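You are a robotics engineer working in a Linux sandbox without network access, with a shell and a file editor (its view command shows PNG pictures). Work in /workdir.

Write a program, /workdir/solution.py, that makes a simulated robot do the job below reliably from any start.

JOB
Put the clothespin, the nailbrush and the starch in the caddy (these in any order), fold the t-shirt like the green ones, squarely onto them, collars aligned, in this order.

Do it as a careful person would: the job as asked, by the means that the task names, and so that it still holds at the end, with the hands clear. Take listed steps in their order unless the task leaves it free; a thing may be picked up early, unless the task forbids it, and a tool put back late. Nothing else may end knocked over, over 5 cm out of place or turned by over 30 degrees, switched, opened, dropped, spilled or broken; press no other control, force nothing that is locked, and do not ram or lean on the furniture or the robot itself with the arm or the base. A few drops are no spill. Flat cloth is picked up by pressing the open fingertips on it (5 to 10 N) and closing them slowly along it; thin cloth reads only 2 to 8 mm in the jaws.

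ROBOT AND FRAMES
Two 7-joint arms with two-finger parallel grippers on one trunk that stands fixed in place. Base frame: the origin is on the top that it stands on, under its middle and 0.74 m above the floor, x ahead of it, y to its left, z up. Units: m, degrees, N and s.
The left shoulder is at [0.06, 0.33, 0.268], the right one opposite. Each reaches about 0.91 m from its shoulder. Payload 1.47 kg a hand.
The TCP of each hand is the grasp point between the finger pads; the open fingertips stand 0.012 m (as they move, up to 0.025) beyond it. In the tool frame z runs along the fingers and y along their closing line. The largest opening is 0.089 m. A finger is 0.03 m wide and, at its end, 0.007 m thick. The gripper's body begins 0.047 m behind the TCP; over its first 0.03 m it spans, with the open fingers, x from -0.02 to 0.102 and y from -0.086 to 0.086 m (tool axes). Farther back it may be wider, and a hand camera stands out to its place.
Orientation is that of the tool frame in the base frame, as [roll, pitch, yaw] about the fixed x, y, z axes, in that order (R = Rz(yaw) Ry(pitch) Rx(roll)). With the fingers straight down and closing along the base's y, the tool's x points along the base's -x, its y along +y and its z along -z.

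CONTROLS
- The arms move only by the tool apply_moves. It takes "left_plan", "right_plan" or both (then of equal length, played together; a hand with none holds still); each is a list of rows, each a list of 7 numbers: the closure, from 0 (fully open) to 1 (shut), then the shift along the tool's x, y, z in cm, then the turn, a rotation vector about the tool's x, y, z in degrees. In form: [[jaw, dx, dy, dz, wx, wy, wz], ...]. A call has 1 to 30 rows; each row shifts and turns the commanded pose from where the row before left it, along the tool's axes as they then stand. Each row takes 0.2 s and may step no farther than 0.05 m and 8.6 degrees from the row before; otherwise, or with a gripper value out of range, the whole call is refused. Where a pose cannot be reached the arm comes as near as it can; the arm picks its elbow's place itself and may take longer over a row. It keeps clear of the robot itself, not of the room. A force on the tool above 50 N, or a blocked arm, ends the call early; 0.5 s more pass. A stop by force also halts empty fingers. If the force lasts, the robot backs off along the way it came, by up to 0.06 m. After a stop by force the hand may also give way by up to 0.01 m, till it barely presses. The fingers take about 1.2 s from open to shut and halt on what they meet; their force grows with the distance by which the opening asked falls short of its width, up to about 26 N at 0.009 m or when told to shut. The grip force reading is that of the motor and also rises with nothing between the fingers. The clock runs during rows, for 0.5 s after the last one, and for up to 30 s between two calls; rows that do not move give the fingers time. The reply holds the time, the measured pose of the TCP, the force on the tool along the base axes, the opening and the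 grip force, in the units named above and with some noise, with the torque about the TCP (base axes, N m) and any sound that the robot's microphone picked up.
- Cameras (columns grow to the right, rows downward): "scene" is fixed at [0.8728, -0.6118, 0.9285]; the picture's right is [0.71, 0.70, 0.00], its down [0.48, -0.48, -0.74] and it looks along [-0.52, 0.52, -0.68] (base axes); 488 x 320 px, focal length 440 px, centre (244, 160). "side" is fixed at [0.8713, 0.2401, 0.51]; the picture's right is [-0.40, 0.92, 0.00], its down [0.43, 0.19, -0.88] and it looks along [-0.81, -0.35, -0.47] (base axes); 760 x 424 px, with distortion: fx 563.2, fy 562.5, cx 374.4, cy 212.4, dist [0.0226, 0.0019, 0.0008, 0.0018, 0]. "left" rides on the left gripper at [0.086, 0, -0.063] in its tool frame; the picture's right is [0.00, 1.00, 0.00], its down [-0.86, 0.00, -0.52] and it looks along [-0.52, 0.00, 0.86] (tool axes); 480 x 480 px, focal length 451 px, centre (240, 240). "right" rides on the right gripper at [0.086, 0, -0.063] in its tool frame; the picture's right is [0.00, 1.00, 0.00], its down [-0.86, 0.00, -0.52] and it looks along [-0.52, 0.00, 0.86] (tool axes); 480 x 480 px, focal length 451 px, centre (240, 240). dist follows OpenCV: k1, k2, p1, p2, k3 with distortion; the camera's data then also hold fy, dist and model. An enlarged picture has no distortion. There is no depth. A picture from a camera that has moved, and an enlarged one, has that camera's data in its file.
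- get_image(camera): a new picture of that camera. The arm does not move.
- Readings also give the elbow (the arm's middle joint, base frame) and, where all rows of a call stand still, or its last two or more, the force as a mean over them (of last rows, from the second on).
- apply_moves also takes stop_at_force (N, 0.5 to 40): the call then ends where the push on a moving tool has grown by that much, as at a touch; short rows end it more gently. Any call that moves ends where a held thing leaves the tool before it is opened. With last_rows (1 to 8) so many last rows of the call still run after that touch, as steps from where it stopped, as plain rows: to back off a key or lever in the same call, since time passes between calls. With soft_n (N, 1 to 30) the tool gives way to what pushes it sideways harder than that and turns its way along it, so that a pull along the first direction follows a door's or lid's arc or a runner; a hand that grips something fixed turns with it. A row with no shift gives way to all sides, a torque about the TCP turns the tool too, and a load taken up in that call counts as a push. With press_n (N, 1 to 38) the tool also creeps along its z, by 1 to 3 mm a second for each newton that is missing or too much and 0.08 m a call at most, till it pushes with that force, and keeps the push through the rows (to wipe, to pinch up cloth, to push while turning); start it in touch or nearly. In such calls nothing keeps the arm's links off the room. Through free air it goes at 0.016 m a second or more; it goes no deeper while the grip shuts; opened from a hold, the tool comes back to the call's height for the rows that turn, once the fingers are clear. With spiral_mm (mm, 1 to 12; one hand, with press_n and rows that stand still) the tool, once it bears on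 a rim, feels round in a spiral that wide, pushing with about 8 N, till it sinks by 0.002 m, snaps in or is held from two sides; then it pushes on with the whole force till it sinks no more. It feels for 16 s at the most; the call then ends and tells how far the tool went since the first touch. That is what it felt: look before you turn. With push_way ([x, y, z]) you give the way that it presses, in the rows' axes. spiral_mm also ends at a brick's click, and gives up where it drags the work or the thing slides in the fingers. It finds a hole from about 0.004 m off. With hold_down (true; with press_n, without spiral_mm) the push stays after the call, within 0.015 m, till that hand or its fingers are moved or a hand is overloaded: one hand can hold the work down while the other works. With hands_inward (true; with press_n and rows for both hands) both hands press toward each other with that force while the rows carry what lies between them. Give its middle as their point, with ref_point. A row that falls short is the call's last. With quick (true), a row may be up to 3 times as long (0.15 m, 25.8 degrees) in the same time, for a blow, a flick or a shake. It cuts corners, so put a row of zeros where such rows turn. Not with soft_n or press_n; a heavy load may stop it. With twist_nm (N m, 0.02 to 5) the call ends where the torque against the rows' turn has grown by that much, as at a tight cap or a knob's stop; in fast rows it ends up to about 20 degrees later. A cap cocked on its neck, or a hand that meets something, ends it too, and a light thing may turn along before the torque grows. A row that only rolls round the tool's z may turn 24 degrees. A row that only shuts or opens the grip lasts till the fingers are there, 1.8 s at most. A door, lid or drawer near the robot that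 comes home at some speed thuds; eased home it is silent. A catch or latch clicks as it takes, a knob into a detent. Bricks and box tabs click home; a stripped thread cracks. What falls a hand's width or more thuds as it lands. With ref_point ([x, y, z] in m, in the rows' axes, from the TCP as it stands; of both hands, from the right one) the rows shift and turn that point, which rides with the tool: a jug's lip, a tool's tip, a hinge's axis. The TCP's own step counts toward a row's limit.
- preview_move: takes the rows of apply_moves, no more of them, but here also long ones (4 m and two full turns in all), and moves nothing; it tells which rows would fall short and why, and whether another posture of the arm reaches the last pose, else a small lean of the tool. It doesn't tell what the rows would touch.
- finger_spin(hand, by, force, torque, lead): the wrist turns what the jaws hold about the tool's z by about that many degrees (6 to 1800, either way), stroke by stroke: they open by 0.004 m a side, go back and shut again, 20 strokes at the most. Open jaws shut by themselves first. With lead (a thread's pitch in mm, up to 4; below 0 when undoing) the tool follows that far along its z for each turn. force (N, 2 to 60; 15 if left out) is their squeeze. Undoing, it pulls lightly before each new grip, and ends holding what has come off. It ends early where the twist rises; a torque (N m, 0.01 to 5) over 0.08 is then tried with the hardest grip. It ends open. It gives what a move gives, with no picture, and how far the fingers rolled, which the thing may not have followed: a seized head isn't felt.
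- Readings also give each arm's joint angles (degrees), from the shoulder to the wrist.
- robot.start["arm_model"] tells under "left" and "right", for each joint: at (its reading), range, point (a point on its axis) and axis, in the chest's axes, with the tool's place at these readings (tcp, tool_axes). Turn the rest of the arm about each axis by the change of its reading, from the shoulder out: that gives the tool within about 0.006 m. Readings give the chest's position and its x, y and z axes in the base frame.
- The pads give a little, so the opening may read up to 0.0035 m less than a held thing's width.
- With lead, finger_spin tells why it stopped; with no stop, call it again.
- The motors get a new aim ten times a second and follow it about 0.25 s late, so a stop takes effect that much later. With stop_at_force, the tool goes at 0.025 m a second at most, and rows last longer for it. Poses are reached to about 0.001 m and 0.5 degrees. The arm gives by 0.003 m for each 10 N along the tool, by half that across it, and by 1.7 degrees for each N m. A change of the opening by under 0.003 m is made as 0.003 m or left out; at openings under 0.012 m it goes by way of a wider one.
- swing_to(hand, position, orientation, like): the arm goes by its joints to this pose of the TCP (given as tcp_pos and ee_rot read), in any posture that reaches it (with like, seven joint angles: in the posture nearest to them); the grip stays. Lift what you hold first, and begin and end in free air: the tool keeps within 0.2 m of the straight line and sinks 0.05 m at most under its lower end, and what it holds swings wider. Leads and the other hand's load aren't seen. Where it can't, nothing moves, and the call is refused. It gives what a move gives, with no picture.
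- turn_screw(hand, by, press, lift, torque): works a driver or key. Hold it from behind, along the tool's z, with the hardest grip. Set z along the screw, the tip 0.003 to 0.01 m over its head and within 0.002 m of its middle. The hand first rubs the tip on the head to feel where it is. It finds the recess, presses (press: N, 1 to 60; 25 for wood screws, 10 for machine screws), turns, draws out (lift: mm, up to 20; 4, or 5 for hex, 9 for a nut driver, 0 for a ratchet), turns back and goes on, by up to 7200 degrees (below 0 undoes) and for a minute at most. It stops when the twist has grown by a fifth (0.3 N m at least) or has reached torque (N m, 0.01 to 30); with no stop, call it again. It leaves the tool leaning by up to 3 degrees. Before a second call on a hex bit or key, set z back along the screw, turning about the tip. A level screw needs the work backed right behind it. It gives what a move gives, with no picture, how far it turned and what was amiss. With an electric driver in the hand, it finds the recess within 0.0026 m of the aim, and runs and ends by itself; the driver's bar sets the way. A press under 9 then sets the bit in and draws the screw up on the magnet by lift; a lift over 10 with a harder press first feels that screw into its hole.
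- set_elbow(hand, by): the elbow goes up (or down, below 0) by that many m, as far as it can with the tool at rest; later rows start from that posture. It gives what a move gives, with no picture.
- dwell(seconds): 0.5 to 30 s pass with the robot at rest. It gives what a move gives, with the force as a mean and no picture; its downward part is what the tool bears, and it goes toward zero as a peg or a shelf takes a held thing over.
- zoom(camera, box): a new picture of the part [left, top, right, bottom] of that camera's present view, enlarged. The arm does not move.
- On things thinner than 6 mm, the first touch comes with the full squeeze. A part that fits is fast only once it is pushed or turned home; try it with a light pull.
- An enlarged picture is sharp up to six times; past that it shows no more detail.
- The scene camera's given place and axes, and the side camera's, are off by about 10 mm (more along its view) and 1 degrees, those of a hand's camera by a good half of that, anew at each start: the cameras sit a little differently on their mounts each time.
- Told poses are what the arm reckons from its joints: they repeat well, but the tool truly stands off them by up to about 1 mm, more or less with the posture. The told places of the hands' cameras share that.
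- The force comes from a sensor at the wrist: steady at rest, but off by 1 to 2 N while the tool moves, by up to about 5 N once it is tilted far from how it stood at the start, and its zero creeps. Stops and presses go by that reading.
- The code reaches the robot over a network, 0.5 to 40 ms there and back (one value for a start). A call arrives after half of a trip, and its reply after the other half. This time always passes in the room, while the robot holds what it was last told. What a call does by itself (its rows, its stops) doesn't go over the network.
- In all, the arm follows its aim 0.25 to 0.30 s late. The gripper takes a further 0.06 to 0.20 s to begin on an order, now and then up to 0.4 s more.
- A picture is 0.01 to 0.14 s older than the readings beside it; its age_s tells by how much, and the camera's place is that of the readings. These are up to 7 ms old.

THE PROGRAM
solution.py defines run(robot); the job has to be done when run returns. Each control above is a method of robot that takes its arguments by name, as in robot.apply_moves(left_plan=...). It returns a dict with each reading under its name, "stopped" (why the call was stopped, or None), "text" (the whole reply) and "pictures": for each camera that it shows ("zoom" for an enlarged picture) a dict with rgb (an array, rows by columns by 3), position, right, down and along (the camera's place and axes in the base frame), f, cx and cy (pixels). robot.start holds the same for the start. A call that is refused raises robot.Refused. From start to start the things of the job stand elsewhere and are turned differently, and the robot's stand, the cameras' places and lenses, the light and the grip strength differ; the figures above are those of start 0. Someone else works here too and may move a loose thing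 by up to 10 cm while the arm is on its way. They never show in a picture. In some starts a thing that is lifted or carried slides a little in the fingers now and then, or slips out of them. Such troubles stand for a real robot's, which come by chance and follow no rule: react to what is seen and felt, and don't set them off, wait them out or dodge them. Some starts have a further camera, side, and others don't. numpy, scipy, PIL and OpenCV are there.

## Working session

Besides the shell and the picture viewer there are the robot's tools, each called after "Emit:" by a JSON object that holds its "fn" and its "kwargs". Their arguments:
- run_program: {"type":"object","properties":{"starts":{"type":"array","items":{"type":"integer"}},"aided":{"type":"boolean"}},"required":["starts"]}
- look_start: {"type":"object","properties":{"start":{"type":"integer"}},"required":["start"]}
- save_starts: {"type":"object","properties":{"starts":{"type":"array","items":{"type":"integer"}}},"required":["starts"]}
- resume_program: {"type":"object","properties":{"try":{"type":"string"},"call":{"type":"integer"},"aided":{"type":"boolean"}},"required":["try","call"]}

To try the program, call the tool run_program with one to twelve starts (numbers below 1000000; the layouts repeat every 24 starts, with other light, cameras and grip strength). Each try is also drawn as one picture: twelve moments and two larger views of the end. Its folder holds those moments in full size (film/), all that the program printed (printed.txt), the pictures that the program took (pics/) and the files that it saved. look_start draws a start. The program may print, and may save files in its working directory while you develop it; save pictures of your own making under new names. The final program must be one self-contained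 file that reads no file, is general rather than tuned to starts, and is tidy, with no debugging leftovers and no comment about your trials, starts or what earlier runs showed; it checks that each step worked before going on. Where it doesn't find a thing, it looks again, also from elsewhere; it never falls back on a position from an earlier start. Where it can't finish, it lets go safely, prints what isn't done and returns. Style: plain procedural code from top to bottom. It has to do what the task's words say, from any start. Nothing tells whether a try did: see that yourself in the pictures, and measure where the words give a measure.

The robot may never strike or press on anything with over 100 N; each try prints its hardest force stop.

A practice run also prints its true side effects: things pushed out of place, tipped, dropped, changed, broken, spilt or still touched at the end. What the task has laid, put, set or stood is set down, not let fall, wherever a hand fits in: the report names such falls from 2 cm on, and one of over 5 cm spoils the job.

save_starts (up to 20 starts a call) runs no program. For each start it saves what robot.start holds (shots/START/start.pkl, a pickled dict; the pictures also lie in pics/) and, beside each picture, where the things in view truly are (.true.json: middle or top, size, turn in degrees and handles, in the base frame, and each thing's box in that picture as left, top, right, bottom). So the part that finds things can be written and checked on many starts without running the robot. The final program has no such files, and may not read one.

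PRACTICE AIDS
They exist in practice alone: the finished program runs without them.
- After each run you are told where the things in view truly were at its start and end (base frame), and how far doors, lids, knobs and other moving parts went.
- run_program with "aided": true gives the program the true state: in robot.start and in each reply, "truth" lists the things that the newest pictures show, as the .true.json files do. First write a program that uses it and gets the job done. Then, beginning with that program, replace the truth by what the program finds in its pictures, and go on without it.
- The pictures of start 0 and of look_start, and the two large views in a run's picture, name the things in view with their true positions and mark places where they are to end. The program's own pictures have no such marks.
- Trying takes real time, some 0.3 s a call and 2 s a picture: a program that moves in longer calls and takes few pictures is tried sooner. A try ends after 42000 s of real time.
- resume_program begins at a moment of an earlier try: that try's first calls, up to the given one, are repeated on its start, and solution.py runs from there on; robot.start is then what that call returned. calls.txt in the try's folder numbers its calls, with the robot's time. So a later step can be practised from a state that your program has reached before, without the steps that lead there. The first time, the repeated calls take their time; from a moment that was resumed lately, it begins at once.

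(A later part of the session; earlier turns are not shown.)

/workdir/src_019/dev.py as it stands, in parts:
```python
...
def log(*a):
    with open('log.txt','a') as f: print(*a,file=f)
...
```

```bash
cd /workdir; cat src/g_pile.py src/h_run.py src/dev.py src/x018.py src/x019.py b.sh build.sh sub.py
```

```text
# ---------------------------------------------------------------- onto the pile

PUSH_JAWS = 0.07
SPINE_GRIPS = {LEFT: (0.07, 8), RIGHT: (-0.07, -12)}  # each hand's place across the folded shirt, and its tilt


def follow_pile(near, covered):
    """Find the pile again close to a point, with the shirt on it or without. Gives the view."""
    view = look_down(LEFT, near, 0.5)
    mask = view["masks"]["pile"] | (shirt_mask(view) if covered else 0)
    patches = [patch for patch in outlines(view, mask, SIZE["pile"][2], bridge=0.016) if area_of(patch) > 0.025]
    if not patches:
        look_at_pile(PILE_LOOKOUTS)
        return view
    outline, before = min(patches, key=lambda patch: distance(patch.mean(0), near)), state["pile"]["frame"][2]
    angle = before + (angle_of(tightest_axis(outline)) - before + 45) % 90 - 45
    middle = box_along(outline, direction(angle))[0]
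    state["pile"] = dict(middle=middle, axis=direction(angle), frame=np.append(middle - 0.109 * direction(angle), angle))
    log("pile now", middle.round(3), round(angle, 1), "aim", np.round(near, 3), state.get("greens"))  # DEV
    return view


def push_pose(middle, facing, depth, slant, flip, tilt):
    """The left hand's pose with both fingertips against a side of the pile, or None where it has no such pose."""
    point = middle - direction(facing + slant) * (depth / 2 + 0.017) / np.cos(np.radians(slant))
    cramped = np.clip(0.225 - distance(point, SHOULDER[LEFT]), 0, 0.03) * unit(point - SHOULDER[LEFT])
    point = point + 0.5 * (cramped @ direction(facing + 90)) * direction(facing + 90)
    yaw, lean = wound(LEFT, point, facing + flip), tilt * direction(facing) - 200 * cramped
    try:
        pose = pose_at(LEFT, point, -0.0045 if tilt else -0.002, yaw, PUSH_JAWS, lean, leeway=6)
    except NotDone:
        return None
    rise = np.abs(direction(yaw - angle_of(pose[4:6]))) @ (0.015, 0.042) * np.sin(np.radians(np.hypot(*pose[4:6])))
    return changed(pose, rise) if 15 < yaw - bearing(LEFT, point) < 345 else None


def next_push(target, heading, obstacles, tilt, failed):
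    """The first of a few straight pushes that take the pile to the target: its kind, its poses and the pile's shift."""
    pile = state["pile"]
    rim = evenly(footprint(pile, "pile"), 0.015) - pile["middle"]
    steered = pile["frame"][2] + np.clip((heading - pile["frame"][2] + 180) % 360 - 180, -6, 6) - 2

    def crowding(middle):
        return max(0.06 - depth_in(state["table"], middle),
                   *(depths_in(obstacle, rim + middle).max() + 0.02 for obstacle in obstacles))

    allowed, order = np.clip(crowding(pile["middle"]), 0, 0.05) + 0.002, itertools.count()
    queue, seen = [(0.0, 0, 0.0, pile["middle"], None)], set()
    while queue and len(seen) < 300:
        _, _, cost, middle, first = heapq.heappop(queue)
        if first and distance(middle, target) <= 0.018:
            return first
        if tuple(middle // 0.035) in seen:
            continue
        seen.add(tuple(middle // 0.035))
        straight = np.clip((angle_of(target - middle) - steered + 45) % 90 - 45, -15, 15)
        for side, slant, flip in itertools.product(range(4), (0, -7, 7, -15, 15, straight), (0, 180)):
            facing, poses, span = steered + 90 * side, [], 1.0
            for length in np.arange(-0.03, 0.42, 0.015):
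                shift = length * direction(facing + slant)
                poses.append(push_pose(middle + shift, facing, SIZE["pile"][side % 2], slant, flip, tilt))
                if poses[-1] is None or length > 0.01 and crowding(middle + shift) > allowed:
                    break
                span = min(span, arm_at(LEFT, poses[-1])[1])
                if length > 0.01:
                    spent = cost + 1 + 0.005 * abs(slant) + length + (0 if first else 0.7 * failed.count((side, flip)))
                    spent += 20 * max(0, 0.21 - distance(poses[0], SHOULDER[LEFT])) + 60 * max(0, 0.145 - span)
                    left = distance(middle + shift, target)
                    heapq.heappush(queue, (spent + (left > 0.018) + 2 * left, next(order), spent, middle + shift,
                                           first or ((side, flip), poses[:], shift)))
    raise NotDone("there is no way to push the pile")


def push(poses, way):
    """Bring the fingers down beside the pile and go through the poses. True if nothing stopped them."""
    if not travel(LEFT, hover(LEFT, poses[0], 0.13)):
        return False
    move({LEFT: hover(LEFT, poses[0], 0.05)})
    move({LEFT: poses[0]}, stop_at_force=6)
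    raised = pose_now(LEFT)[2] - poses[0][2]
    pushed = raised < 0.012 and move(*({LEFT: changed(pose, raised * (raised > 0.002))} for pose in poses[1:]))
    move({LEFT: changed(pose_now(LEFT), 0.004, shift=-0.025 * way)})
    return pushed


def push_pile(target, heading, bundle=None):
    """Slide the pile over the table to the target, past the folded shirt or else with the shirt on it."""
    covered, failed = bundle is None, []
    obstacles = robot_footprints() + ([] if covered else [bundle])
    for _ in range(8):
        if distance(state["pile"]["middle"], target) < 0.03:
            return
        t0 = time.time()  # DEV
        kind, poses, shift = next_push(target, heading, obstacles, 13 if covered else 0, failed)
        log("push", shift.round(3), round((angle_of(shift) - state["pile"]["frame"][2]) % 360), round(time.time() - t0, 1))  # DEV
        if not push(poses, unit(shift)):
            failed.append(kind)
        follow_pile(state["pile"]["middle"] + shift, covered)
    raise NotDone("the pile does not slide to its place")


def spine_poses(frame, z, lean=0):
    """Poses of both shut hands close together across a frame, leaning apart."""
    return {hand: pose_at(hand, placed(frame, (0, across)), z, frame[2] + 270, 0, (-lean, -tilt) @ axes_of(frame))
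            for hand, (across, tilt) in SPINE_GRIPS.items()}


def lay_on_pile(frame, outline):
    """Hang the folded shirt from its spine and lay it on the pile like a page, so that its front comes up."""
    pinch({hand: pinch_pose(hand, placed(frame, (0.01, across)), 0.014, frame[2] + 270, 0.04, tilt)
           for hand, (across, tilt) in SPINE_GRIPS.items()}, force=8)
    length = in_frame(frame, outline)[:, 0].max()
    hang = length - 0.031
    end = np.append(placed(state["pile"]["frame"], (0.096 + length / 2 - hang, 0)), state["pile"]["frame"][2] % 360 - 180)
    log("lay", frame.round(3), round(length, 3), end.round(3))  # DEV

    def shifted(start, along):
        return np.append(placed(start, (along, 0)), start[2])

    lifted, above = shifted(frame, 0.11), shifted(end, -hang - 0.007)
    carry(spine_poses(shifted(frame, 0.037), 0.08),
          *(spine_poses(lifted + (above - lifted) * share, PILE_TOP + hang + 0.04) for share in np.linspace(0, 1, 5)))
    watch([*above[:2], 0.17], 0.2, "over")  # DEV
    carry(*(spine_poses(end + (above - end) * share, PILE_TOP + 0.016 + rise * hang, lean) for share, rise, lean in
            ((0.96, 0.85, 3), (0.72, 0.62, 11), (0.36, 0.32, 20), (0.11, 0.1, 25), (0, 0, 28))), step=0.03)
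    release(HANDS)
    park(RIGHT)


def fault_on_pile():
    """What is amiss with the shirt on the pile, or None."""
    frame = state["pile"]["frame"]
    view = look_down(LEFT, state["pile"]["middle"], 0.5)
    outline = shirt_outline(view, PILE_TOP + 0.016, bridge=0.045)
    watch([*state["pile"]["middle"], 0.04], 0.17, "res")  # DEV
    suns = [patch.mean(0) for patch in outlines(view, view["masks"]["sun"], PILE_TOP + 0.03)
            if outline is not None and area_of(patch) > 0.001 and depth_in(outline, patch.mean(0)) > 0.01]
    if not suns:
        return "the t-shirt's front does not show on the pile"
    local = in_frame(frame, evenly(outline, 0.002))
    beyond = np.array([FOLDED.min(0) - local.min(0), local.max(0) - FOLDED.max(0)]) - (0.005, 0.002)
    beside = local[np.abs(local[:, 0] - 0.1) < 0.085, 1]
    log("result", beyond.round(3).tolist(), "fill", round(area_of(outline) / np.prod(np.ptp(local, axis=0)), 3), "sun", in_frame(frame, suns[0]).round(3), "out", [len(s) and float(round(s.max() - np.median(s), 3)) for s in (beside[beside > 0], -beside[beside < 0])])  # DEV
    if max(np.abs(beyond).max(), np.abs(beyond.sum(0)).max()) > 0.025:
        return "the t-shirt's edges are off the pile's"
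    sticks_out = max(side.max() - np.median(side) for side in (beside[beside > 0], -beside[beside < 0]))
    if sticks_out > 0.019 or area_of(outline) < 0.78 * np.prod(np.ptp(local, axis=0)):
        return "the t-shirt is not square"
    if abs(in_frame(frame, suns[0])[1]) > 0.025:
        return "the t-shirt's front is not in the middle"
    return None




# ---------------------------------------------------------------- the job

DOCK = np.array([0.385, 0.3])  # about here both hands reach over the pile


def make_room():
    """Choose the working place and slide the caddy off it. Stops before that if the pile cannot be fetched."""
    next_push(DOCK, 180, robot_footprints(), 0, [])
    state["work"], shift = plan_room()
    log("room", state["work"].round(3), shift.round(3))  # DEV
    slide_caddy(state["caddy"]["middle"] + shift)


def bring_pile(frame, outline):
    """Only the left hand reaches the pile where it stands, so slide it next to the folded shirt."""
    look_at_pile([state["pile"]["middle"], *PILE_LOOKOUTS])
    pile = state["pile"]
    state.setdefault("pile home", (pile["middle"], pile["frame"][2]))
    breadth = (footprint(pile, "pile") - pile["middle"])[:, 1].max()
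    bundle = footprint(dict(middle=placed(frame, (0.11, 0)), axis=direction(frame[2])), "pile")
    heading = np.clip(state["pile home"][1] % 360, 163, 197)
    push_pile(np.array([DOCK[0], outline[:, 1].max() + 0.07 + breadth]), heading, bundle)


def clear_pile():
    """Take the shirt off the pile if it lies there, and slide the pile back to where it stood."""
    put_down()
    if "pile home" in state:
        outline = overview()[1]
        for _ in range(3):
            if depths_in(footprint(state["pile"], "pile"), outline).max() < 0:
                break
            fetch_shirt(outline)
            outline = overview()[1]
        look_at_pile([state["pile"]["middle"], *PILE_LOOKOUTS])
        push_pile(*state["pile home"], hull_of(outline)[::15])


def stack_shirt():
    """Fold the shirt onto the pile, anew where it comes out badly. Gives what is amiss in the end, or None."""
    state["holds left"] = 16
    for tries_left in (2, 1, 0):
        try:
            frame, outline = fold_shirt()
            watch([*outline.mean(0), 0.02], 0.17)  # DEV
            tag("dock")  # DEV
            bring_pile(frame, outline)
            tag("lay")  # DEV
            lay_on_pile(frame, outline)
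        except NotDone as mishap:
            fault = str(mishap)
        else:
            fault = fault_on_pile()
            log("fault", fault)  # DEV
            fault = "forced" if V.pop("redo", False) else None if V.get("keep") else fault  # DEV
            if fault is None or tries_left == 0:
                tag("home")  # DEV
                push_pile(*state["pile home"])
                return fault
        tag("undo")  # DEV
        clear_pile()
    return fault


def let_go():
    """Lower whatever the hands still hold until it bears, and take them out of the way."""
    for hand in HANDS:
        if opening_of(hand) > state["opening"][hand] + 0.002:
            move({hand: changed(pose_now(hand), -tips_now(hand)[2])}, stop_at_force=5)
            release([hand])
        park(hand)


def attempt(step, *arguments):
    """Do a step. Gives what is amiss after it, or None."""
    try:
        return step(*arguments)
    except (NotDone, state["robot"].Refused) as mishap:
        log(traceback.format_exc())  # DEV
        let_go()
        return str(mishap)
    except (Exception, SystemExit):  # DEV
        log(traceback.format_exc())  # DEV
        state["stop"] = True; return "dev"  # DEV


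def run(robot):
    state.clear()
    state.update(robot=robot, readings=robot.start, opening={hand: MAX_OPENING for hand in HANDS},
                 mount={hand: np.zeros(6) for hand in HANDS}, greys={hand: np.zeros((0, 3)) for hand in HANDS})
    variants(robot)  # DEV
    tag("survey")  # DEV
    fault = attempt(survey)
    tag("items")  # DEV
    fault = fault or attempt(fill_caddy)
    if fault:
        print(f"Not done: the caddy is not filled and the t-shirt is not folded, since {fault}.")
        return
    home = state["caddy"]["middle"]
    tag("room")  # DEV
    fault = attempt(make_room) or attempt(stack_shirt)
    if fault:
        print(f"Not done: the t-shirt does not lie neatly on the pile in its place, since {fault}.")
    tag("back")  # DEV
    if state.get("stop"): return  # DEV
    if not fault: fault_on_pile()  # DEV
    park(LEFT)
    fault = attempt(slide_caddy, home)
    if fault:
        print(f"Not done: the caddy is not back in its place, since {fault}.")
    park(RIGHT)
import os, pickle, time, traceback
def log(*a):
    with open('log.txt','a') as f: print(*a,file=f)
def startno(): return int(os.getcwd().split('start')[-1].split('_')[0])
def truth(name='yellow t-shirt'):
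    return state.setdefault('truth',{}).get(name)
def keep_truth(r):
    for t in r.get('truth') or []: state.setdefault('truth',{})[t['name']]=t
    g=[(t['centre'],t['yaw']) for t in r.get('truth') or [] if 'green' in t['name']]
    if g: state['greens']=g
def report(r,hs,n):
    t=time.time(); dt=t-state.get('clock',t); state['clock']=t
    log(f"  [{state.get('tag','')}] rows {n} t {r['time_s']} real {dt:.0f}",*[f"{h[0]} {tips_now(h).round(3).tolist()} {pose_now(h)[3:6].round().astype(int).tolist()} F{r[h+'_ft_force']} o{r[h+'_opening']} g{r[h+'_gripper_force']} e{r[h+'_elbow'][0]:.2f}" for h in hs],r['stopped'] or '',*[l[:260] for l in r['text'].split('\n') if 'short' in l or 'sound' in l.lower()])
def save(r,name):
    state['n']=state.get('n',0)+1
    pickle.dump(dict(r,state={k:v for k,v in state['readings'].items() if k not in('pictures','truth','arm_model')},mount=state['mount']),open(f"{state['n']:02d}_{state.get('tag','')}_{name}.pkl",'wb'))
class Spy:
    def __init__(s,r): s.r=r
    def __getattr__(s,k): return getattr(s.r,k)
    def get_image(s,camera):
        r=s.r.get_image(camera=camera); keep_truth(r); save(r,camera); return r
def _told(s,*a): Exception.__init__(s,*a); log("NOTDONE",*a) if "does not reach" not in a[0] or state.get("tag") not in ("dock","home","room","undo") else 0
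NotDone.__init__=_told
def watch(c,half,name=''):
    for cam in ('scene','side'):
        p=state['robot'].start['pictures'].get(cam)
        if p is None: continue
        d=np.array(c)-p['position']; z=d@p['along']; u=d@p['right']/z*p['f']+p['cx']; v=d@p['down']/z*p['f']+p['cy']; k=half/z*p['f']
        H,W=p['rgb'].shape[:2]; box=[int(max(0,u-k)),int(max(0,v-k)),int(min(W,u+k)),int(min(H,v+k))]
        if box[2]-box[0]>20 and box[3]-box[1]>20:
            try: r=state['robot'].zoom(camera=cam,box=box); keep_truth(r); save(r,name+cam)
            except state['robot'].Refused as e: log('refused',e)
def tag(t): state['tag']=t
V = {}
def variants(robot):
    keep_truth(robot.start); state["t0"] = time.time(); state["robot"] = Spy(robot)
    V.update(limit=7500, redo=False, keep=True)
    log(V)
V = {}
def variants(robot):
    keep_truth(robot.start); state["t0"] = time.time(); state["robot"] = Spy(robot)
    V.update(limit=8500, kind=startno() // 24 % 3)
    log(V)
def stack_shirt():
    k = V["kind"]
    for step in (["deep", "fetch", "flip"], ["flip", "fetch", "fetch"], ["fetch", "flip", "fetch"])[k] + ["fetch"] * 5:
        state["holds left"] = 16; log("ROUND", step)
        if step == "fetch":
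            tag("fetch"); state["robot"].dwell(seconds=0.5); fetch_shirt(overview()[1])
        else: V[step] = True
        spread_shirt(); log("FLAT after", 16 - state["holds left"])
#!/bin/bash
cd /workdir; ./build.sh solution.py a_head.py b_move.py c_see.py e_shapes.py d_items.py f_cloth.py g_pile.py dev.py "$@"; python3 -c "import ast;ast.parse(open('/workdir/solution.py').read())"
#!/bin/bash
# usage: build.sh out part...
out=$1; shift; (cd /workdir/src; cat "$@") > /workdir/$out
def sub(f,a,b,n=1):
    f='/workdir/'+f; s=open(f).read(); assert a in s,(f,a); open(f,'w').write(s.replace(a,b) if n==0 else s.replace(a,b,n))
def between(f,a,b,new):
    f='/workdir/'+f; s=open(f).read(); i=s.index(a); j=s.index(b,i+1) if b else len(s); open(f,'w').write(s[:i]+new+s[j:])
```

```bash
cd /workdir; grep -n "stopped in row\|stopped" runs/019_start795/log.txt | grep -v "\[items\]" | cut -c1-420; echo; grep -n "NOTDONE\|ROUND\|FLAT after" runs/019_start795/log.txt | cut -c1-200
```

```text
81:  [ends0] rows 1 t 133.9 real 28 l [0.485, 0.122, 0.382] [86, 0, 0] F[0.5, 0.5, -0.1] o0.0 g12.7 e0.11 r [0.458, -0.22, 0.379] [266, 0, 0] F[-0.3, -0.4, 0.0] o0.0031 g4.9 e0.06 stopped in row 1 (left hand): the held thing left the tool; the commanded pose is now the measured one
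82:NOTDONE a move ended early (stopped in row 1 (left hand): the held thing left the tool; the commanded pose is now the measured one)
107:  [ends1] rows 2 t 174.0 real 32 l [0.389, -0.154, 0.155] [54, -1, -10] F[-0.2, -0.2, -0.3] o0.0336 g0.0 e0.17 stopped in row 2 (right hand): the force on the tool passed its limit at 66 N (the readings are from after the stop) (hand on the other arm); the commanded pose is now the measured one
110:  [ends1] rows 7 t 180.8 real 75 l [0.482, 0.106, 0.376] [86, 0, 0] F[1.0, 0.5, 0.2] o0.0 g17.6 e0.12 r [0.459, -0.202, 0.379] [266, 0, 0] F[-0.2, -0.1, -0.4] o0.0036 g22.1 e0.08 stopped in row 7 (left hand): the held thing left the tool; the commanded pose is now the measured one
111:NOTDONE a move ended early (stopped in row 7 (left hand): the held thing left the tool; the commanded pose is now the measured one)

62:ROUND deep
82:NOTDONE a move ended early (stopped in row 1 (left hand): the held thing left the tool; the commanded pose is now the measured one)
111:NOTDONE a move ended early (stopped in row 7 (left hand): the held thing left the tool; the commanded pose is now the measured one)
161:NOTDONE a pinch missed the cloth
288:NOTDONE a pinch missed the cloth
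307:NOTDONE a pinch missed the cloth
376:NOTDONE a pinch missed the cloth
404:FLAT after 15
405:ROUND fetch
415:NOTDONE a pinch missed the cloth
425:FLAT after 0
426:ROUND flip
441:NOTDONE a pinch missed the cloth
452:FLAT after 1
453:ROUND fetch
463:NOTDONE a pinch missed the cloth
473:FLAT after 0
474:ROUND fetch
484:NOTDONE a pinch missed the cloth
494:FLAT after 0
495:ROUND fetch
505:NOTDONE a pinch missed the cloth
515:FLAT after 0
516:ROUND fetch
526:NOTDONE a pinch missed the cloth
536:FLAT after 0
537:ROUND fetch
547:NOTDONE a pinch missed the cloth
557:FLAT after 0
```

```bash
cd /workdir; for d in runs/019_*; do echo $d; grep -n -B2 "NOTDONE a pinch missed" $d/log.txt | head -0; python3 - <<E
import re
L=open('$d/log.txt').read().split('\n')
for i,l in enumerate(L):
    if 'NOTDONE a pinch missed' in l:
        # find the pinch row
        for j in range(i-1,i-6,-1):
            if ' rows 3 ' in L[j] and 'g' in L[j]:
                pass
        print('   ',L[i-2][:260])
E
done
```

```text
runs/019_start744
      [fetch] rows 3 t 472.3 real 5 l [0.382, -0.049, 0.011] [240, 0, 0] F[-0.1, -0.5, 0.3] o0.0 g23.0 e0.17 
      [fetch] rows 3 t 498.1 real 5 l [0.381, -0.048, 0.01] [240, 0, 0] F[-0.4, -0.5, 0.3] o0.0 g22.6 e0.17 
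      [fetch] rows 3 t 522.8 real 7 l [0.381, -0.049, 0.009] [240, 0, 0] F[0.0, -0.3, 0.4] o0.0 g22.4 e0.17 
      [fetch] rows 3 t 549.0 real 5 l [0.384, -0.041, 0.01] [240, 0, 0] F[-0.3, -0.3, 0.4] o0.0 g20.2 e0.17 
      [fetch] rows 3 t 573.5 real 8 l [0.384, -0.041, 0.009] [240, 0, 0] F[-0.2, -0.1, 0.6] o0.0 g22.5 e0.17 
      [fetch] rows 3 t 598.1 real 6 l [0.381, -0.05, 0.01] [240, 0, 0] F[0.0, -0.4, 0.8] o0.0 g22.5 e0.17 
      [fetch] rows 3 t 624.0 real 6 l [0.384, -0.042, 0.011] [240, 0, 0] F[0.0, -0.6, 0.6] o0.0 g22.1 e0.17 
runs/019_start749
      [sleeves4] rows 3 t 292.5 real 77 l [0.381, 0.166, 0.002] [84, 0, 0] F[-0.5, 0.2, 4.7] o0.0 g15.5 e0.13 r [0.343, -0.221, 0.003] [264, 0, 0] F[-1.5, -0.1, 7.1] o0.0036 g20.2 e0.09 
      [fetch] rows 3 t 404.7 real 6 l [0.387, -0.036, 0.009] [240, 0, 0] F[-0.2, 0.3, 0.1] o0.0 g16.0 e0.17 
      [fetch] rows 3 t 429.4 real 16 l [0.388, 0.075, 0.009] [240, 0, 0] F[-0.3, 0.3, -0.1] o0.0 g15.0 e0.15 
      [fetch] rows 3 t 455.5 real 25 l [0.39, 0.068, 0.008] [240, 0, 0] F[-0.6, 0.3, 0.0] o0.0 g15.4 e0.15 
      [fetch] rows 3 t 480.2 real 13 l [0.393, 0.06, 0.009] [240, 0, 0] F[-0.6, 0.5, 0.0] o0.0 g16.7 e0.16 
      [fetch] rows 3 t 504.7 real 16 l [0.391, 0.068, 0.008] [240, 0, 0] F[-0.6, 0.7, -0.1] o0.0 g16.6 e0.15 
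      [fetch] rows 3 t 529.4 real 16 l [0.39, 0.067, 0.009] [240, 0, 0] F[-0.5, 0.5, -0.6] o0.0 g14.7 e0.15 
      [fetch] rows 3 t 554.0 real 14 l [0.393, -0.017, 0.01] [240, 0, 0] F[-0.5, 0.5, -0.3] o0.0 g16.3 e0.17 
runs/019_start755
      [fetch] rows 3 t 464.4 real 17 l [0.396, 0.093, 0.008] [240, 0, 0] F[0.2, 0.4, 0.1] o0.0 g19.7 e0.15 
      [fetch] rows 3 t 488.3 real 14 l [0.397, 0.093, 0.009] [240, 0, 0] F[0.1, 0.1, 0.1] o0.0 g17.7 e0.15 
      [fetch] rows 3 t 511.8 real 7 l [0.396, 0.093, 0.01] [240, 0, 0] F[-0.2, 0.4, -0.1] o0.0 g19.7 e0.15 
      [fetch] rows 3 t 536.1 real 8 l [0.401, 0.085, 0.01] [240, 0, 0] F[-0.1, 0.3, 0.2] o0.0 g18.7 e0.15 
      [fetch] rows 3 t 559.9 real 5 l [0.398, 0.092, 0.01] [240, 0, 0] F[0.2, 0.4, 0.0] o0.0 g19.1 e0.15 
      [fetch] rows 3 t 583.8 real 11 l [0.4, 0.085, 0.009] [240, 0, 0] F[0.0, 0.2, -0.3] o0.0 g18.9 e0.15 
      [fetch] rows 3 t 607.6 real 5 l [0.397, 0.092, 0.01] [240, 0, 0] F[0.1, 0.1, 0.2] o0.0 g19.1 e0.15 
runs/019_start760
      [fetch] rows 3 t 339.6 real 6 l [0.382, 0.067, 0.01] [240, 0, 0] F[-0.2, -0.5, 0.9] o0.0 g20.3 e0.15 
      [fetch] rows 3 t 365.4 real 6 l [0.383, 0.067, 0.011] [240, 0, 0] F[0.0, -0.4, 0.5] o0.0 g19.4 e0.15 
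      [fetch] rows 3 t 391.3 real 7 l [0.383, 0.067, 0.011] [240, 0, 0] F[0.1, -0.2, 0.9] o0.0 g20.1 e0.15 
      [fetch] rows 3 t 417.2 real 7 l [0.383, 0.066, 0.012] [240, 0, 0] F[-0.5, -0.4, 0.8] o0.0 g20.0 e0.15 
      [fetch] rows 3 t 441.5 real 6 l [0.382, 0.066, 0.011] [240, 0, 0] F[-0.2, 0.1, 0.7] o0.0 g18.5 e0.14 
      [fetch] rows 3 t 467.4 real 5 l [0.384, 0.068, 0.011] [240, 0, 0] F[0.1, 0.0, 1.1] o0.0 g19.1 e0.15 
      [fetch] rows 3 t 493.1 real 5 l [0.383, 0.066, 0.014] [240, 0, 0] F[0.2, -0.5, 1.3] o0.0 g19.8 e0.15 
runs/019_start769
      [farright5] rows 3 t 355.9 real 54 l [0.498, -0.005, 0.003] [20, 0, 0] F[-1.0, 1.0, 5.8] o0.0 g21.6 e0.22 r [0.116, -0.142, 0.003] [200, -3, -1] F[-0.9, -1.3, 4.4] o0.0032 g28.0 e-0.01 
runs/019_start775
      [fetch] rows 3 t 705.3 real 9 l [0.4, 0.052, 0.009] [240, 0, 0] F[-0.6, 0.0, -0.5] o0.0 g22.5 e0.16 
      [fetch] rows 3 t 732.0 real 9 l [0.396, 0.061, 0.008] [240, 0, 0] F[-0.5, 0.2, -0.4] o0.0 g19.9 e0.16 
      [fetch] rows 3 t 757.1 real 10 l [0.392, 0.068, 0.008] [240, 0, 0] F[-0.2, 0.3, -1.0] o0.0 g22.2 e0.15 
      [fetch] rows 3 t 783.5 real 8 l [0.396, 0.058, 0.009] [240, 0, 0] F[-0.3, 0.2, -0.7] o0.0 g21.3 e0.16 
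      [fetch] rows 3 t 809.9 real 9 l [0.392, 0.068, 0.008] [240, 0, 0] F[-0.2, 0.3, -0.5] o0.0 g20.9 e0.15 
      [fetch] rows 3 t 836.1 real 7 l [0.395, 0.06, 0.009] [240, 0, 0] F[0.2, 0.4, -0.3] o0.0 g23.0 e0.16 
runs/019_start780
      [farright1] rows 3 t 494.9 real 48 l [0.519, 0.063, 0.002] [28, 0, 0] F[-0.9, 1.4, 5.7] o0.0029 g28.3 e0.22 r [0.128, -0.141, 0.001] [208, 0, 0] F[-0.6, -1.4, 6.0] o0.0 g22.7 e0.09 
      [fetch] rows 3 t 631.4 real 9 l [0.393, -0.053, 0.01] [240, 0, 0] F[0.1, 0.7, 0.4] o0.0 g20.0 e0.17 
      [fetch] rows 3 t 656.7 real 11 l [0.392, -0.054, 0.011] [240, 0, 0] F[0.2, 0.9, 0.1] o0.0 g22.7 e0.17 
      [fetch] rows 3 t 683.5 real 8 l [0.392, -0.054, 0.01] [240, 0, 0] F[0.2, 0.8, 0.6] o0.0 g22.6 e0.17 
      [fetch] rows 3 t 708.4 real 8 l [0.392, -0.054, 0.01] [240, 0, 0] F[0.2, 0.9, 0.5] o0.0 g23.1 e0.17 
      [fetch] rows 3 t 733.9 real 10 l [0.393, -0.051, 0.009] [240, 0, 0] F[0.5, 0.8, 0.4] o0.0 g22.8 e0.17 
      [fetch] rows 3 t 760.7 real 8 l [0.392, -0.054, 0.009] [240, 0, 0] F[0.7, 0.7, 0.3] o0.0 g22.5 e0.17 
runs/019_start788
      [fetch] rows 3 t 600.0 real 13 l [0.454, -0.049, 0.008] [240, 0, 0] F[-0.4, 0.2, -0.7] o0.0 g16.5 e0.20 
      [fetch] rows 3 t 626.7 real 10 l [0.454, -0.049, 0.009] [240, 0, 0] F[-0.5, 0.4, -0.7] o0.0 g16.7 e0.20 
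      [fetch] rows 3 t 651.5 real 10 l [0.455, -0.05, 0.009] [240, 0, 0] F[-0.6, 0.4, -0.5] o0.0 g18.2 e0.19 
      [fetch] rows 3 t 676.5 real 12 l [0.456, -0.048, 0.008] [240, 0, 0] F[-0.6, 0.3, -0.7] o0.0 g18.1 e0.20 
      [fetch] rows 3 t 702.5 real 14 l [0.46, -0.039, 0.008] [240, 0, 0] F[-0.5, 0.4, -0.6] o0.0 g17.1 e0.20 
      [fetch] rows 3 t 728.1 real 13 l [0.454, -0.051, 0.007] [240, 0, 0] F[-0.5, 0.2, -0.7] o0.0 g17.2 e0.19 
runs/019_start795
      [farright3] rows 3 t 262.4 real 191 l [0.289, -0.072, 0.004] [31, -12, -7] F[1.6, 2.1, 6.5] o0.0 g18.3 e0.15 r [0.101, -0.18, 0.008] [210, -14, -8] F[0.0, 0.2, 6.2] o0.006 g11.5 e-0.05 
      [side9] rows 3 t 466.4 real 63 l [0.42, 0.124, 0.001] [1, 0, 0] F[0.2, 2.5, 5.2] o0.0 g16.8 e0.15 r [0.124, 0.119, 0.003] [181, 0, 0] F[0.1, -0.5, 6.1] o0.0036 g22.4 e0.10 
      [side10] rows 3 t 498.7 real 41 l [0.42, 0.131, 0.002] [2, 0, 0] F[-0.2, 1.1, 6.4] o0.0 g15.9 e0.15 r [0.121, 0.121, 0.003] [182, 0, 0] F[0.2, -1.2, 6.1] o0.0036 g22.5 e0.10 
      [hem13] rows 3 t 608.6 real 34 l [0.135, 0.115, 0.003] [81, -1, -4] F[0.7, 1.9, 6.9] o0.0029 g22.2 e-0.00 r [0.101, -0.091, 0.004] [261, 1, 7] F[0.1, -0.9, 4.3] o0.0 g18.2 e0.02 
      [fetch] rows 3 t 671.6 real 5 l [0.382, -0.083, 0.01] [240, 0, 0] F[1.1, 0.9, -0.2] o0.0 g18.2 e0.17 
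      [side0] rows 3 t 702.3 real 34 l [0.428, 0.176, 0.003] [9, 0, 0] F[0.8, 0.6, 4.9] o0.0024 g21.5 e0.15 r [0.102, 0.125, 0.002] [189, 0, 0] F[-0.5, -1.0, 5.7] o0.0 g18.4 e-0.07 
      [fetch] rows 3 t 730.3 real 6 l [0.386, -0.075, 0.008] [240, 0, 0] F[1.1, 1.2, 0.0] o0.0 g17.2 e0.15 
      [fetch] rows 3 t 756.5 real 4 l [0.385, -0.076, 0.01] [240, 0, 0] F[1.3, 0.8, 0.2] o0.0 g18.2 e0.15 
      [fetch] rows 3 t 781.5 real 4 l [0.386, -0.075, 0.01] [240, 0, 0] F[0.9, 1.1, -0.2] o0.0 g15.4 e0.15 
      [fetch] rows 3 t 807.9 real 8 l [0.394, 0.02, 0.008] [240, 0, 0] F[1.1, 1.5, 0.0] o0.0 g17.6 e0.16 
      [fetch] rows 3 t 832.8 real 6 l [0.385, -0.075, 0.009] [240, 0, 0] F[0.7, 1.2, -0.1] o0.0 g18.3 e0.15 
runs/019_start801
      [fetch] rows 3 t 576.0 real 7 l [0.402, 0.036, 0.011] [240, 0, 0] F[0.0, 0.2, -0.1] o0.0 g23.0 e0.16 
      [fetch] rows 3 t 739.2 real 13 l [0.398, -0.054, 0.009] [240, 0, 0] F[0.3, 0.1, -0.2] o0.0 g22.8 e0.17 
      [fetch] rows 3 t 765.2 real 12 l [0.398, -0.054, 0.01] [240, 0, 0] F[0.3, 0.0, 0.0] o0.0 g22.0 e0.17 
      [fetch] rows 3 t 791.7 real 12 l [0.397, -0.054, 0.008] [240, 0, 0] F[0.1, 0.2, 0.0] o0.0 g22.8 e0.17 
      [fetch] rows 3 t 817.6 real 11 l [0.399, -0.054, 0.01] [240, 0, 0] F[0.3, -0.1, -0.2] o0.0 g22.9 e0.17 
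      [fetch] rows 3 t 843.3 real 13 l [0.399, -0.053, 0.009] [240, 0, 0] F[0.1, 0.0, 0.1] o0.0 g22.6 e0.17 
runs/019_start806
      [sleeves2] rows 3 t 208.3 real 67 l [0.329, 0.117, 0.006] [121, 8, -14] F[-0.7, -1.2, 4.1] o0.0 g21.9 e0.09 r [0.436, -0.059, 0.005] [301, -8, 14] F[-0.5, -1.1, 6.2] o0.0017 g27.4 e0.18 
      [fetch] rows 3 t 307.6 real 15 l [0.4, 0.082, 0.009] [240, 0, 0] F[-0.6, -0.1, -0.2] o0.0 g21.4 e0.15 
      [hem5] rows 3 t 518.2 real 39 l [0.388, -0.208, 0.003] [-16, -3, 1] F[-1.0, 2.1, 6.4] o0.0027 g27.8 e0.20 r [0.145, -0.138, 0.004] [164, 4, -1] F[0.4, 0.5, 5.8] o0.0 g22.6 e-0.01 
      [fetch] rows 3 t 584.1 real 10 l [0.414, -0.031, 0.009] [240, 0, 0] F[-0.4, -0.1, -0.2] o0.0 g22.0 e0.17 
      [fetch] rows 3 t 610.1 real 11 l [0.415, -0.032, 0.01] [240, 0, 0] F[-0.4, -0.1, 0.0] o0.0 g20.7 e0.17 
      [fetch] rows 3 t 634.8 real 9 l [0.415, -0.032, 0.01] [240, 0, 0] F[-0.1, -0.1, 0.1] o0.0 g22.6 e0.17 
      [fetch] rows 3 t 660.9 real 9 l [0.415, -0.032, 0.009] [240, 0, 0] F[0.0, -0.1, 0.2] o0.0 g22.4 e0.18 
      [fetch] rows 3 t 685.4 real 8 l [0.417, -0.024, 0.01] [240, 0, 0] F[-0.2, -0.1, 0.3] o0.0 g20.0 e0.18 
runs/019_start815
      [fetch] rows 3 t 242.3 real 18 l [0.409, 0.059, 0.01] [240, 0, 0] F[-0.2, 0.1, 0.3] o0.0 g22.7 e0.16 
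      [fetch] rows 3 t 481.6 real 10 l [0.396, -0.05, 0.01] [240, 0, 0] F[0.0, 0.3, -0.1] o0.0 g21.2 e0.17 
      [fetch] rows 3 t 506.2 real 14 l [0.393, -0.06, 0.009] [240, 0, 0] F[-0.2, 0.1, 0.2] o0.0 g20.7 e0.16 
      [fetch] rows 3 t 530.6 real 12 l [0.397, -0.052, 0.009] [240, 0, 0] F[-0.2, -0.2, 0.3] o0.0 g17.1 e0.17 
      [fetch] rows 3 t 555.0 real 14 l [0.393, -0.059, 0.009] [240, 0, 0] F[0.1, 0.1, 0.1] o0.0 g23.1 e0.17 
      [fetch] rows 3 t 579.8 real 15 l [0.392, -0.06, 0.009] [240, 0, 0] F[-0.2, 0.1, 0.5] o0.0 g16.3 e0.16 
```

```bash
cd /workdir; sed -n 62,135p runs/019_start795/log.txt | cut -c1-330; sed -n 1,400p runs/019_start795/calls.txt | grep -n "" | sed -n 100,150p | cut -c1-200
```

```text
ROUND deep
  swung right [-19. -10.   0. 110.   0.  80. -79.] [2.6, -22.9, -19.4, 135.2, -8.0, 67.1, -72.0] 99.7  [ 0.001  0.     0.    -0.2   -0.259  0.151]
  swung left [ 32. -10.   0. 110.   0.  80. -63.] [49.3, -22.2, -11.1, 91.3, 20.7, 92.2, -51.9] 101.5  [-0.    -0.     0.     0.054  0.24   0.382]
truth ([[0.245, -0.187, 0.001], [0.251, -0.163, 0.001], [0.195, -0.119, 0.001], [0.313, -0.155, 0.007]], [0.172, -0.176, 0.01], 0.23, 0.068)
flat [ 0.14  -0.177 36.179] work [ 0.082 -0.018 -4.499] gap 0.0473 body 0.29 collar 0.0 shoulders 0.0 [ 0.29065415 -0.09593134]
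  swung left [-19. -10.   0. 110.   0.  80. -79.] [-2.0, -22.7, -15.7, 135.6, -6.1, 66.4, -74.1] 103.3  [-0.     0.001  0.     0.     0.2   -0.346]
  swung right [  20.  -10.    0.  110.    0.   80. -128.] [46.2, -33.4, -24.5, 154.9, -14.1, 59.5, -115.6] 105.0  [-0.     0.001  0.     0.046  0.118 -0.121]
  [ends0] rows 1 t 106.3 real 33 r [0.326, -0.226, 0.12] [329, 0, 0] F[-0.1, 0.4, 0.4] o0.0336 g0.1 e-0.01 
  [ends0] rows 3 t 107.5 real 8 r [0.325, -0.226, 0.01] [329, 0, 0] F[-0.3, -0.4, -0.1] o0.0336 g0.0 e0.07 
  [ends0] rows 3 t 113.4 real 266 r [0.327, -0.226, 0.003] [329, 0, 0] F[-0.2, -0.2, 5.9] o0.0036 g5.8 e0.08 
  [ends0] rows 7 t 116.3 real 86 r [0.352, 0.09, 0.538] [266, 12, 17] F[-0.1, 0.1, -0.4] o0.0036 g5.1 e0.09 
  [ends0] rows 12 t 120.0 real 138 l [0.348, 0.08, 0.38] [86, -2, -31] F[1.0, 0.5, -0.2] o0.0888 g0.0 e-0.03 r [0.314, -0.165, 0.24] [266, -8, 8] F[-0.3, 0.0, -0.5] o0.0036 g5.2 e-0.02 
tail [ 0.34 -0.05] 0.6 [[0.36, -0.081, 0.028], [0.28, -0.019, 0.002], [0.359, -0.043, 0.001], [0.33, -0.16, 0.176]]
  [ends0] rows 3 t 121.2 real 44 r [0.306, -0.232, 0.174] [265, -14, 18] F[-0.5, -0.2, 0.3] o0.0031 g5.1 e-0.03 
  swung left [ 55. -10.   0. 110.   0.  80. -47.] [50.1, 7.1, 4.5, 119.3, -0.5, 53.6, -46.2] 122.7  [-0.    -0.001 -0.001  0.157 -0.117 -0.079]
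  [ends0] rows 1 t 124.1 real 95 l [0.342, -0.065, 0.118] [79, 0, 0] F[0.4, 0.6, -0.3] o0.0343 g0.0 e0.12 
  [ends0] rows 3 t 125.2 real 46 l [0.343, -0.066, 0.009] [79, 0, 0] F[-0.4, 1.6, 2.3] o0.0343 g0.3 e0.15 
  [ends0] rows 3 t 131.2 real 263 l [0.342, -0.066, 0.008] [79, 0, 0] F[-0.6, 1.4, 6.2] o0.0053 g4.9 e0.15 
  [ends0] rows 6 t 133.0 real 60 l [0.482, 0.105, 0.377] [85, 0, 0] F[0.9, -0.2, -1.1] o0.0043 g2.5 e0.11 r [0.458, -0.202, 0.381] [266, 0, 0] F[0.0, 1.9, 0.1] o0.0031 g4.9 e0.07 
  [ends0] rows 1 t 133.9 real 28 l [0.485, 0.122, 0.382] [86, 0, 0] F[0.5, 0.5, -0.1] o0.0 g12.7 e0.11 r [0.458, -0.22, 0.379] [266, 0, 0] F[-0.3, -0.4, 0.0] o0.0031 g4.9 e0.06 stopped in row 1 (left hand): the held thing left the tool; the commanded pose is now the measured one
NOTDONE a move ended early (stopped in row 1 (left hand): the held thing left the tool; the commanded pose is now the measured one)
  [ends0] rows 2 t 134.9 real 24 l [0.485, 0.122, 0.442] [86, 0, 0] F[0.8, 0.4, -0.4] o0.0259 g0.0 e0.14 
  swung left [-19. -10.   0. 110.   0.  80. -79.] [-1.8, -22.5, -15.6, 135.4, -6.5, 66.7, -73.8] 137.1  [-0.     0.001 -0.    -0.1   -0.223 -0.013]
  [ends0] rows 1 t 138.4 real 69 l [0.4, 0.45, 0.22] [120, 0, 0] F[0.5, 1.0, 0.2] o0.0888 g0.1 e-0.01 
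  [ends0] rows 6 t 141.0 real 47 r [0.384, -0.002, 0.45] [266, 0, 0] F[-0.4, -0.2, -0.4] o0.0031 g4.8 e0.11 
  [ends0] rows 10 t 144.4 real 87 r [0.274, -0.132, 0.06] [266, 0, 0] F[-0.1, -0.3, 0.1] o0.0031 g4.8 e0.03 
  [ends0] rows 4 t 146.2 real 45 r [0.273, -0.132, 0.171] [266, -2, 0] F[-0.2, -0.1, 0.7] o0.0264 g0.0 e-0.02 
  swung left [-19. -10.   0. 110.   0.  80. -79.] [5.0, -23.8, -21.4, 135.8, -9.4, 66.6, -71.1] 147.1  [ 0.     0.     0.    -0.     0.087  0.05 ]
  swung right [-19. -10.   0. 110.   0.  80. -79.] [-2.3, -22.8, -15.2, 135.7, -6.4, 66.3, -73.7] 148.9  [-0.    -0.     0.     0.     0.173 -0.1  ]
  [o1] rows 1 t 150.3 real 30 r [0.4, -0.45, 0.22] [240, 0, 0] F[-0.1, -0.3, 0.2] o0.0883 g0.0 e-0.01 
  swung left [ 32. -10.   0. 110.   0.  80. -63.] [49.0, -22.3, -11.3, 91.7, 21.0, 92.1, -52.2] 152.7  [ 0.001  0.001 -0.001  0.199  0.122  0.191]
truth ([[0.299, -0.01, 0.002], [0.32, -0.02, 0.001], [0.351, -0.008, 0.001], [0.334, -0.104, 0.084]], [0.313, -0.041, 0.037], 0.2, 0.105)
flat [ 0.035  0.097 -9.531] work [ 0.082 -0.018 -4.499] gap 0.0325 body 0.13 collar 0.36 shoulders 0.0 [ 0.4180301  -0.01797875]
  swung left [-19. -10.   0. 110.   0.  80. -79.] [-2.0, -22.5, -15.3, 135.4, -6.3, 66.7, -73.8] 155.4  [ 0.    -0.001  0.    -0.1   -0.223 -0.013]
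  swung right [ 32. -10.   0. 110.   0.  80. -56.] [59.5, -24.5, -27.1, 149.2, -13.5, 53.9, -44.5] 158.2  [ 0.     0.    -0.    -0.127 -0.205 -0.09 ]
  [ends1] rows 1 t 159.5 real 21 r [0.344, -0.156, 0.121] [267, 0, 0] F[0.2, -0.2, 0.2] o0.0343 g0.0 e0.04 
  [ends1] rows 3 t 160.8 real 22 r [0.343, -0.155, 0.011] [268, 0, 0] F[0.0, 0.0, 1.8] o0.0343 g0.3 e0.10 
  [ends1] rows 3 t 163.6 real 90 r [0.345, -0.154, 0.006] [267, 0, 0] F[-0.6, -0.8, 7.4] o0.0041 g21.8 e0.10 
  [ends1] rows 7 t 165.7 real 51 r [0.349, 0.091, 0.538] [266, 11, 17] F[0.1, 0.0, -0.3] o0.0036 g21.7 e0.09 
  [ends1] rows 12 t 169.5 real 96 l [0.347, 0.081, 0.38] [86, -2, -31] F[0.9, 0.2, 0.5] o0.0888 g0.1 e-0.04 r [0.317, -0.166, 0.239] [266, -8, 8] F[-0.3, 0.1, -0.2] o0.0036 g21.8 e0.01 
tail [ 0.385 -0.134] 0.6 [[0.288, -0.184, 0.002], [0.345, -0.176, 0.002], [0.344, -0.153, 0.002], [0.247, -0.134, 0.053]]
  [ends1] rows 4 t 171.7 real 64 r [0.302, -0.268, 0.138] [266, -8, 22] F[-0.2, 0.0, 0.3] o0.0036 g21.9 e-0.06 
refused left [ 3.800e-01 -1.500e-01  1.600e-01  5.585e+01  0.000e+00  0.000e+00
  3.000e-02]
  [ends1] rows 4 t 173.1 real 42 l [0.392, -0.147, 0.157] [55, 0, -7] F[0.7, 29.1, 24.4] o0.0336 g0.1 e0.17 
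  [ends1] rows 2 t 174.0 real 32 l [0.389, -0.154, 0.155] [54, -1, -10] F[-0.2, -0.2, -0.3] o0.0336 g0.0 e0.17 stopped in row 2 (right hand): the force on the tool passed its limit at 66 N (the readings are from after the stop) (hand on the other arm); the commanded pose is now the measured one
  [ends1] rows 4 t 176.2 real 71 l [0.386, -0.136, 0.007] [57, 1, 4] F[0.5, 0.7, 0.1] o0.0336 g0.0 e0.21 
  [ends1] rows 3 t 178.6 real 104 l [0.387, -0.137, 0.002] [57, 1, 3] F[-0.2, 2.4, 7.3] o0.0012 g21.8 e0.21 
  [ends1] rows 7 t 180.8 real 75 l [0.482, 0.106, 0.376] [86, 0, 0] F[1.0, 0.5, 0.2] o0.0 g17.6 e0.12 r [0.459, -0.202, 0.379] [266, 0, 0] F[-0.2, -0.1, -0.4] o0.0036 g22.1 e0.08 stopped in row 7 (left hand): the held thing left the tool; the commanded pose is now the measured one
NOTDONE a move ended early (stopped in row 7 (left hand): the held thing left the tool; the commanded pose is now the measured one)
  [ends1] rows 2 t 181.8 real 26 l [0.481, 0.106, 0.436] [86, 0, 0] F[0.5, 0.4, -0.3] o0.0259 g0.0 e0.14 
  swung left [-19. -10.   0. 110.   0.  80. -79.] [-2.4, -22.6, -15.1, 135.5, -6.3, 66.6, -73.8] 183.8  [-0.     0.     0.     0.    -0.137  0.037]
  [ends1] rows 1 t 185.1 real 79 l [0.4, 0.449, 0.221] [120, 0, 0] F[1.1, 0.6, 0.1] o0.0888 g0.1 e-0.01 
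  [ends1] rows 6 t 186.9 real 47 r [0.383, -0.001, 0.451] [266, 0, 0] F[-0.4, -0.2, -0.2] o0.0036 g21.9 e0.11 
  [ends1] rows 10 t 189.5 real 66 r [0.273, -0.135, 0.059] [266, 0, 0] F[-0.5, -0.2, 0.5] o0.0036 g21.7 e0.05 
  [ends1] rows 4 t 191.4 real 46 r [0.273, -0.134, 0.169] [265, -3, 0] F[-0.1, -0.5, 0.3] o0.0257 g0.0 e0.03 
  swung left [-19. -10.   0. 110.   0.  80. -79.] [-2.4, -22.6, -15.0, 135.4, -6.2, 66.7, -73.7] 192.2  [0. 0. 0. 0. 0. 0.]
  swung right [-19. -10.   0. 110.   0.  80. -79.] [-1.7, -22.8, -15.7, 135.6, -6.6, 66.5, -73.7] 194.4  [-0.   0.   0.   0.1  0.  -0. ]
  [o2] rows 1 t 195.8 real 17 r [0.4, -0.45, 0.22] [240, 0, 0] F[-0.1, -0.1, 0.3] o0.0888 g0.1 e-0.01 
  swung left [ 32. -10.   0. 110.   0.  80. -63.] [48.8, -22.3, -11.1, 91.7, 21.2, 92.0, -52.5] 198.3  [ 0.001  0.    -0.001  0.027  0.112  0.092]
truth ([[0.319, -0.103, 0.002], [0.398, -0.093, 0.002], [0.375, -0.037, 0.001], [0.241, -0.1, 0.001]], [0.301, -0.044, 0.011], 0.22, 0.093)
flat [-0.009  0.015  1.611] work [ 0.082 -0.018 -4.499] gap 0.0408 body 0.17 collar 0.31 shoulders 0.0 [0.37991246 0.0079075 ]
  swung left [-19. -10.   0. 110.   0.  80. -79.] [-1.9, -22.4, -15.5, 135.2, -6.3, 66.8, -73.7] 201.1  [ 0.001 -0.001  0.001  0.    -0.173 -0.1  ]
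  swung right [  36.  -10.    0.  110.    0.   80. -145.] [51.4, -7.8, -15.1, 136.2, -2.5, 51.4, -143.1] 203.2  [-0.     0.001 -0.     0.106 -0.1   -0.002]
  [ends2] rows 1 t 204.5 real 25 r [0.389, -0.093, 0.121] [361, 0, 0] F[-0.1, -0.6, 0.2] o0.0341 g0.1 e0.08 
  [ends2] rows 3 t 205.7 real 11 r [0.389, -0.093, 0.01] [361, 0, 0] F[-0.2, 0.1, 0.3] o0.0341 g0.0 e0.13 
  [ends2] rows 3 t 208.2 real 88 r [0.389, -0.091, 0.005] [361, 0, 0] F[-0.6, -0.1, 6.4] o0.0036 g22.2 e0.14 
  [ends2] rows 8 t 210.4 real 67 r [0.35, 0.093, 0.535] [265, 12, 17] F[0.0, 0.4, -0.4] o0.0031 g21.4 e0.10 
  [ends2] rows 12 t 214.2 real 95 l [0.347, 0.081, 0.379] [85, -2, -31] F[1.0, -0.1, 0.5] o0.0888 g0.1 e-0.04 r [0.318, -0.165, 0.24] [266, -8, 9] F[0.0, -0.2, -0.1] o0.0031 g20.9 e-0.02 
tail [0.227 0.053] -1.3 [[0.346, -0.155, 0.018], [0.313, -0.185, 0.225], [0.306, -0.193, 0.181], [0.287, 0.084, 0.001]]
  [ends2] rows 1 t 215.0 real 20 r [0.315, -0.167, 0.24] [265, -9, 17] F[0.0, 0.1, -0.1] o0.0031 g21.8 e-0.03 
  swung left [ 57. -10.   0. 110.   0.  80. -22.] [61.5, -21.4, -4.2, 149.0, -2.1, 52.3, -20.5] 217.7  [ 0.001 -0.     0.001 -0.101  0.098  0.019]
  [ends2] rows 1 t 219.0 real 97 l [0.242, 0.048, 0.118] [101, 0, 0] F[1.1, 0.6, 0.0] o0.0343 g0.0 e0.04 
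  [ends2] rows 3 t 220.2 real 30 l [0.242, 0.047, 0.008] [101, 0, 0] F[0.0, 0.7, 0.4] o0.0343 g0.1 e0.09 
100:100 148.9 s swing_to
101:101 150.3 s apply_moves
102:102 152.7 s swing_to
103:103 152.7 s get_image
104:104 155.4 s swing_to
105:105 158.2 s swing_to
106:106 159.5 s apply_moves
107:107 160.8 s apply_moves
108:108 163.6 s apply_moves
109:109 165.7 s apply_moves
110:110 169.5 s apply_moves
111:111 169.5 s get_image
112:112 171.7 s apply_moves
113:113 173.1 s apply_moves
114:114 174.0 s apply_moves
115:115 176.2 s apply_moves
116:116 178.6 s apply_moves
117:117 180.8 s apply_moves
118:118 181.8 s apply_moves
119:119 183.8 s swing_to
120:120 185.1 s apply_moves
121:121 186.9 s apply_moves
122:122 189.5 s apply_moves
123:123 191.4 s apply_moves
124:124 192.2 s swing_to
125:125 194.4 s swing_to
126:126 195.8 s apply_moves
127:127 198.3 s swing_to
128:128 198.3 s get_image
129:129 201.1 s swing_to
130:130 203.2 s swing_to
131:131 204.5 s apply_moves
132:132 205.7 s apply_moves
133:133 208.2 s apply_moves
134:134 210.4 s apply_moves
135:135 214.2 s apply_moves
136:136 214.2 s get_image
137:137 215.0 s apply_moves
138:138 217.7 s swing_to
139:139 219.0 s apply_moves
140:140 220.2 s apply_moves
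141:141 222.7 s apply_moves
142:142 225.5 s apply_moves
143:143 226.3 s apply_moves
144:144 227.1 s apply_moves
145:145 227.8 s apply_moves
146:146 228.6 s apply_moves
147:147 232.0 s apply_moves
148:148 234.1 s apply_moves
149:149 234.9 s apply_moves
150:150 237.6 s swing_to
```

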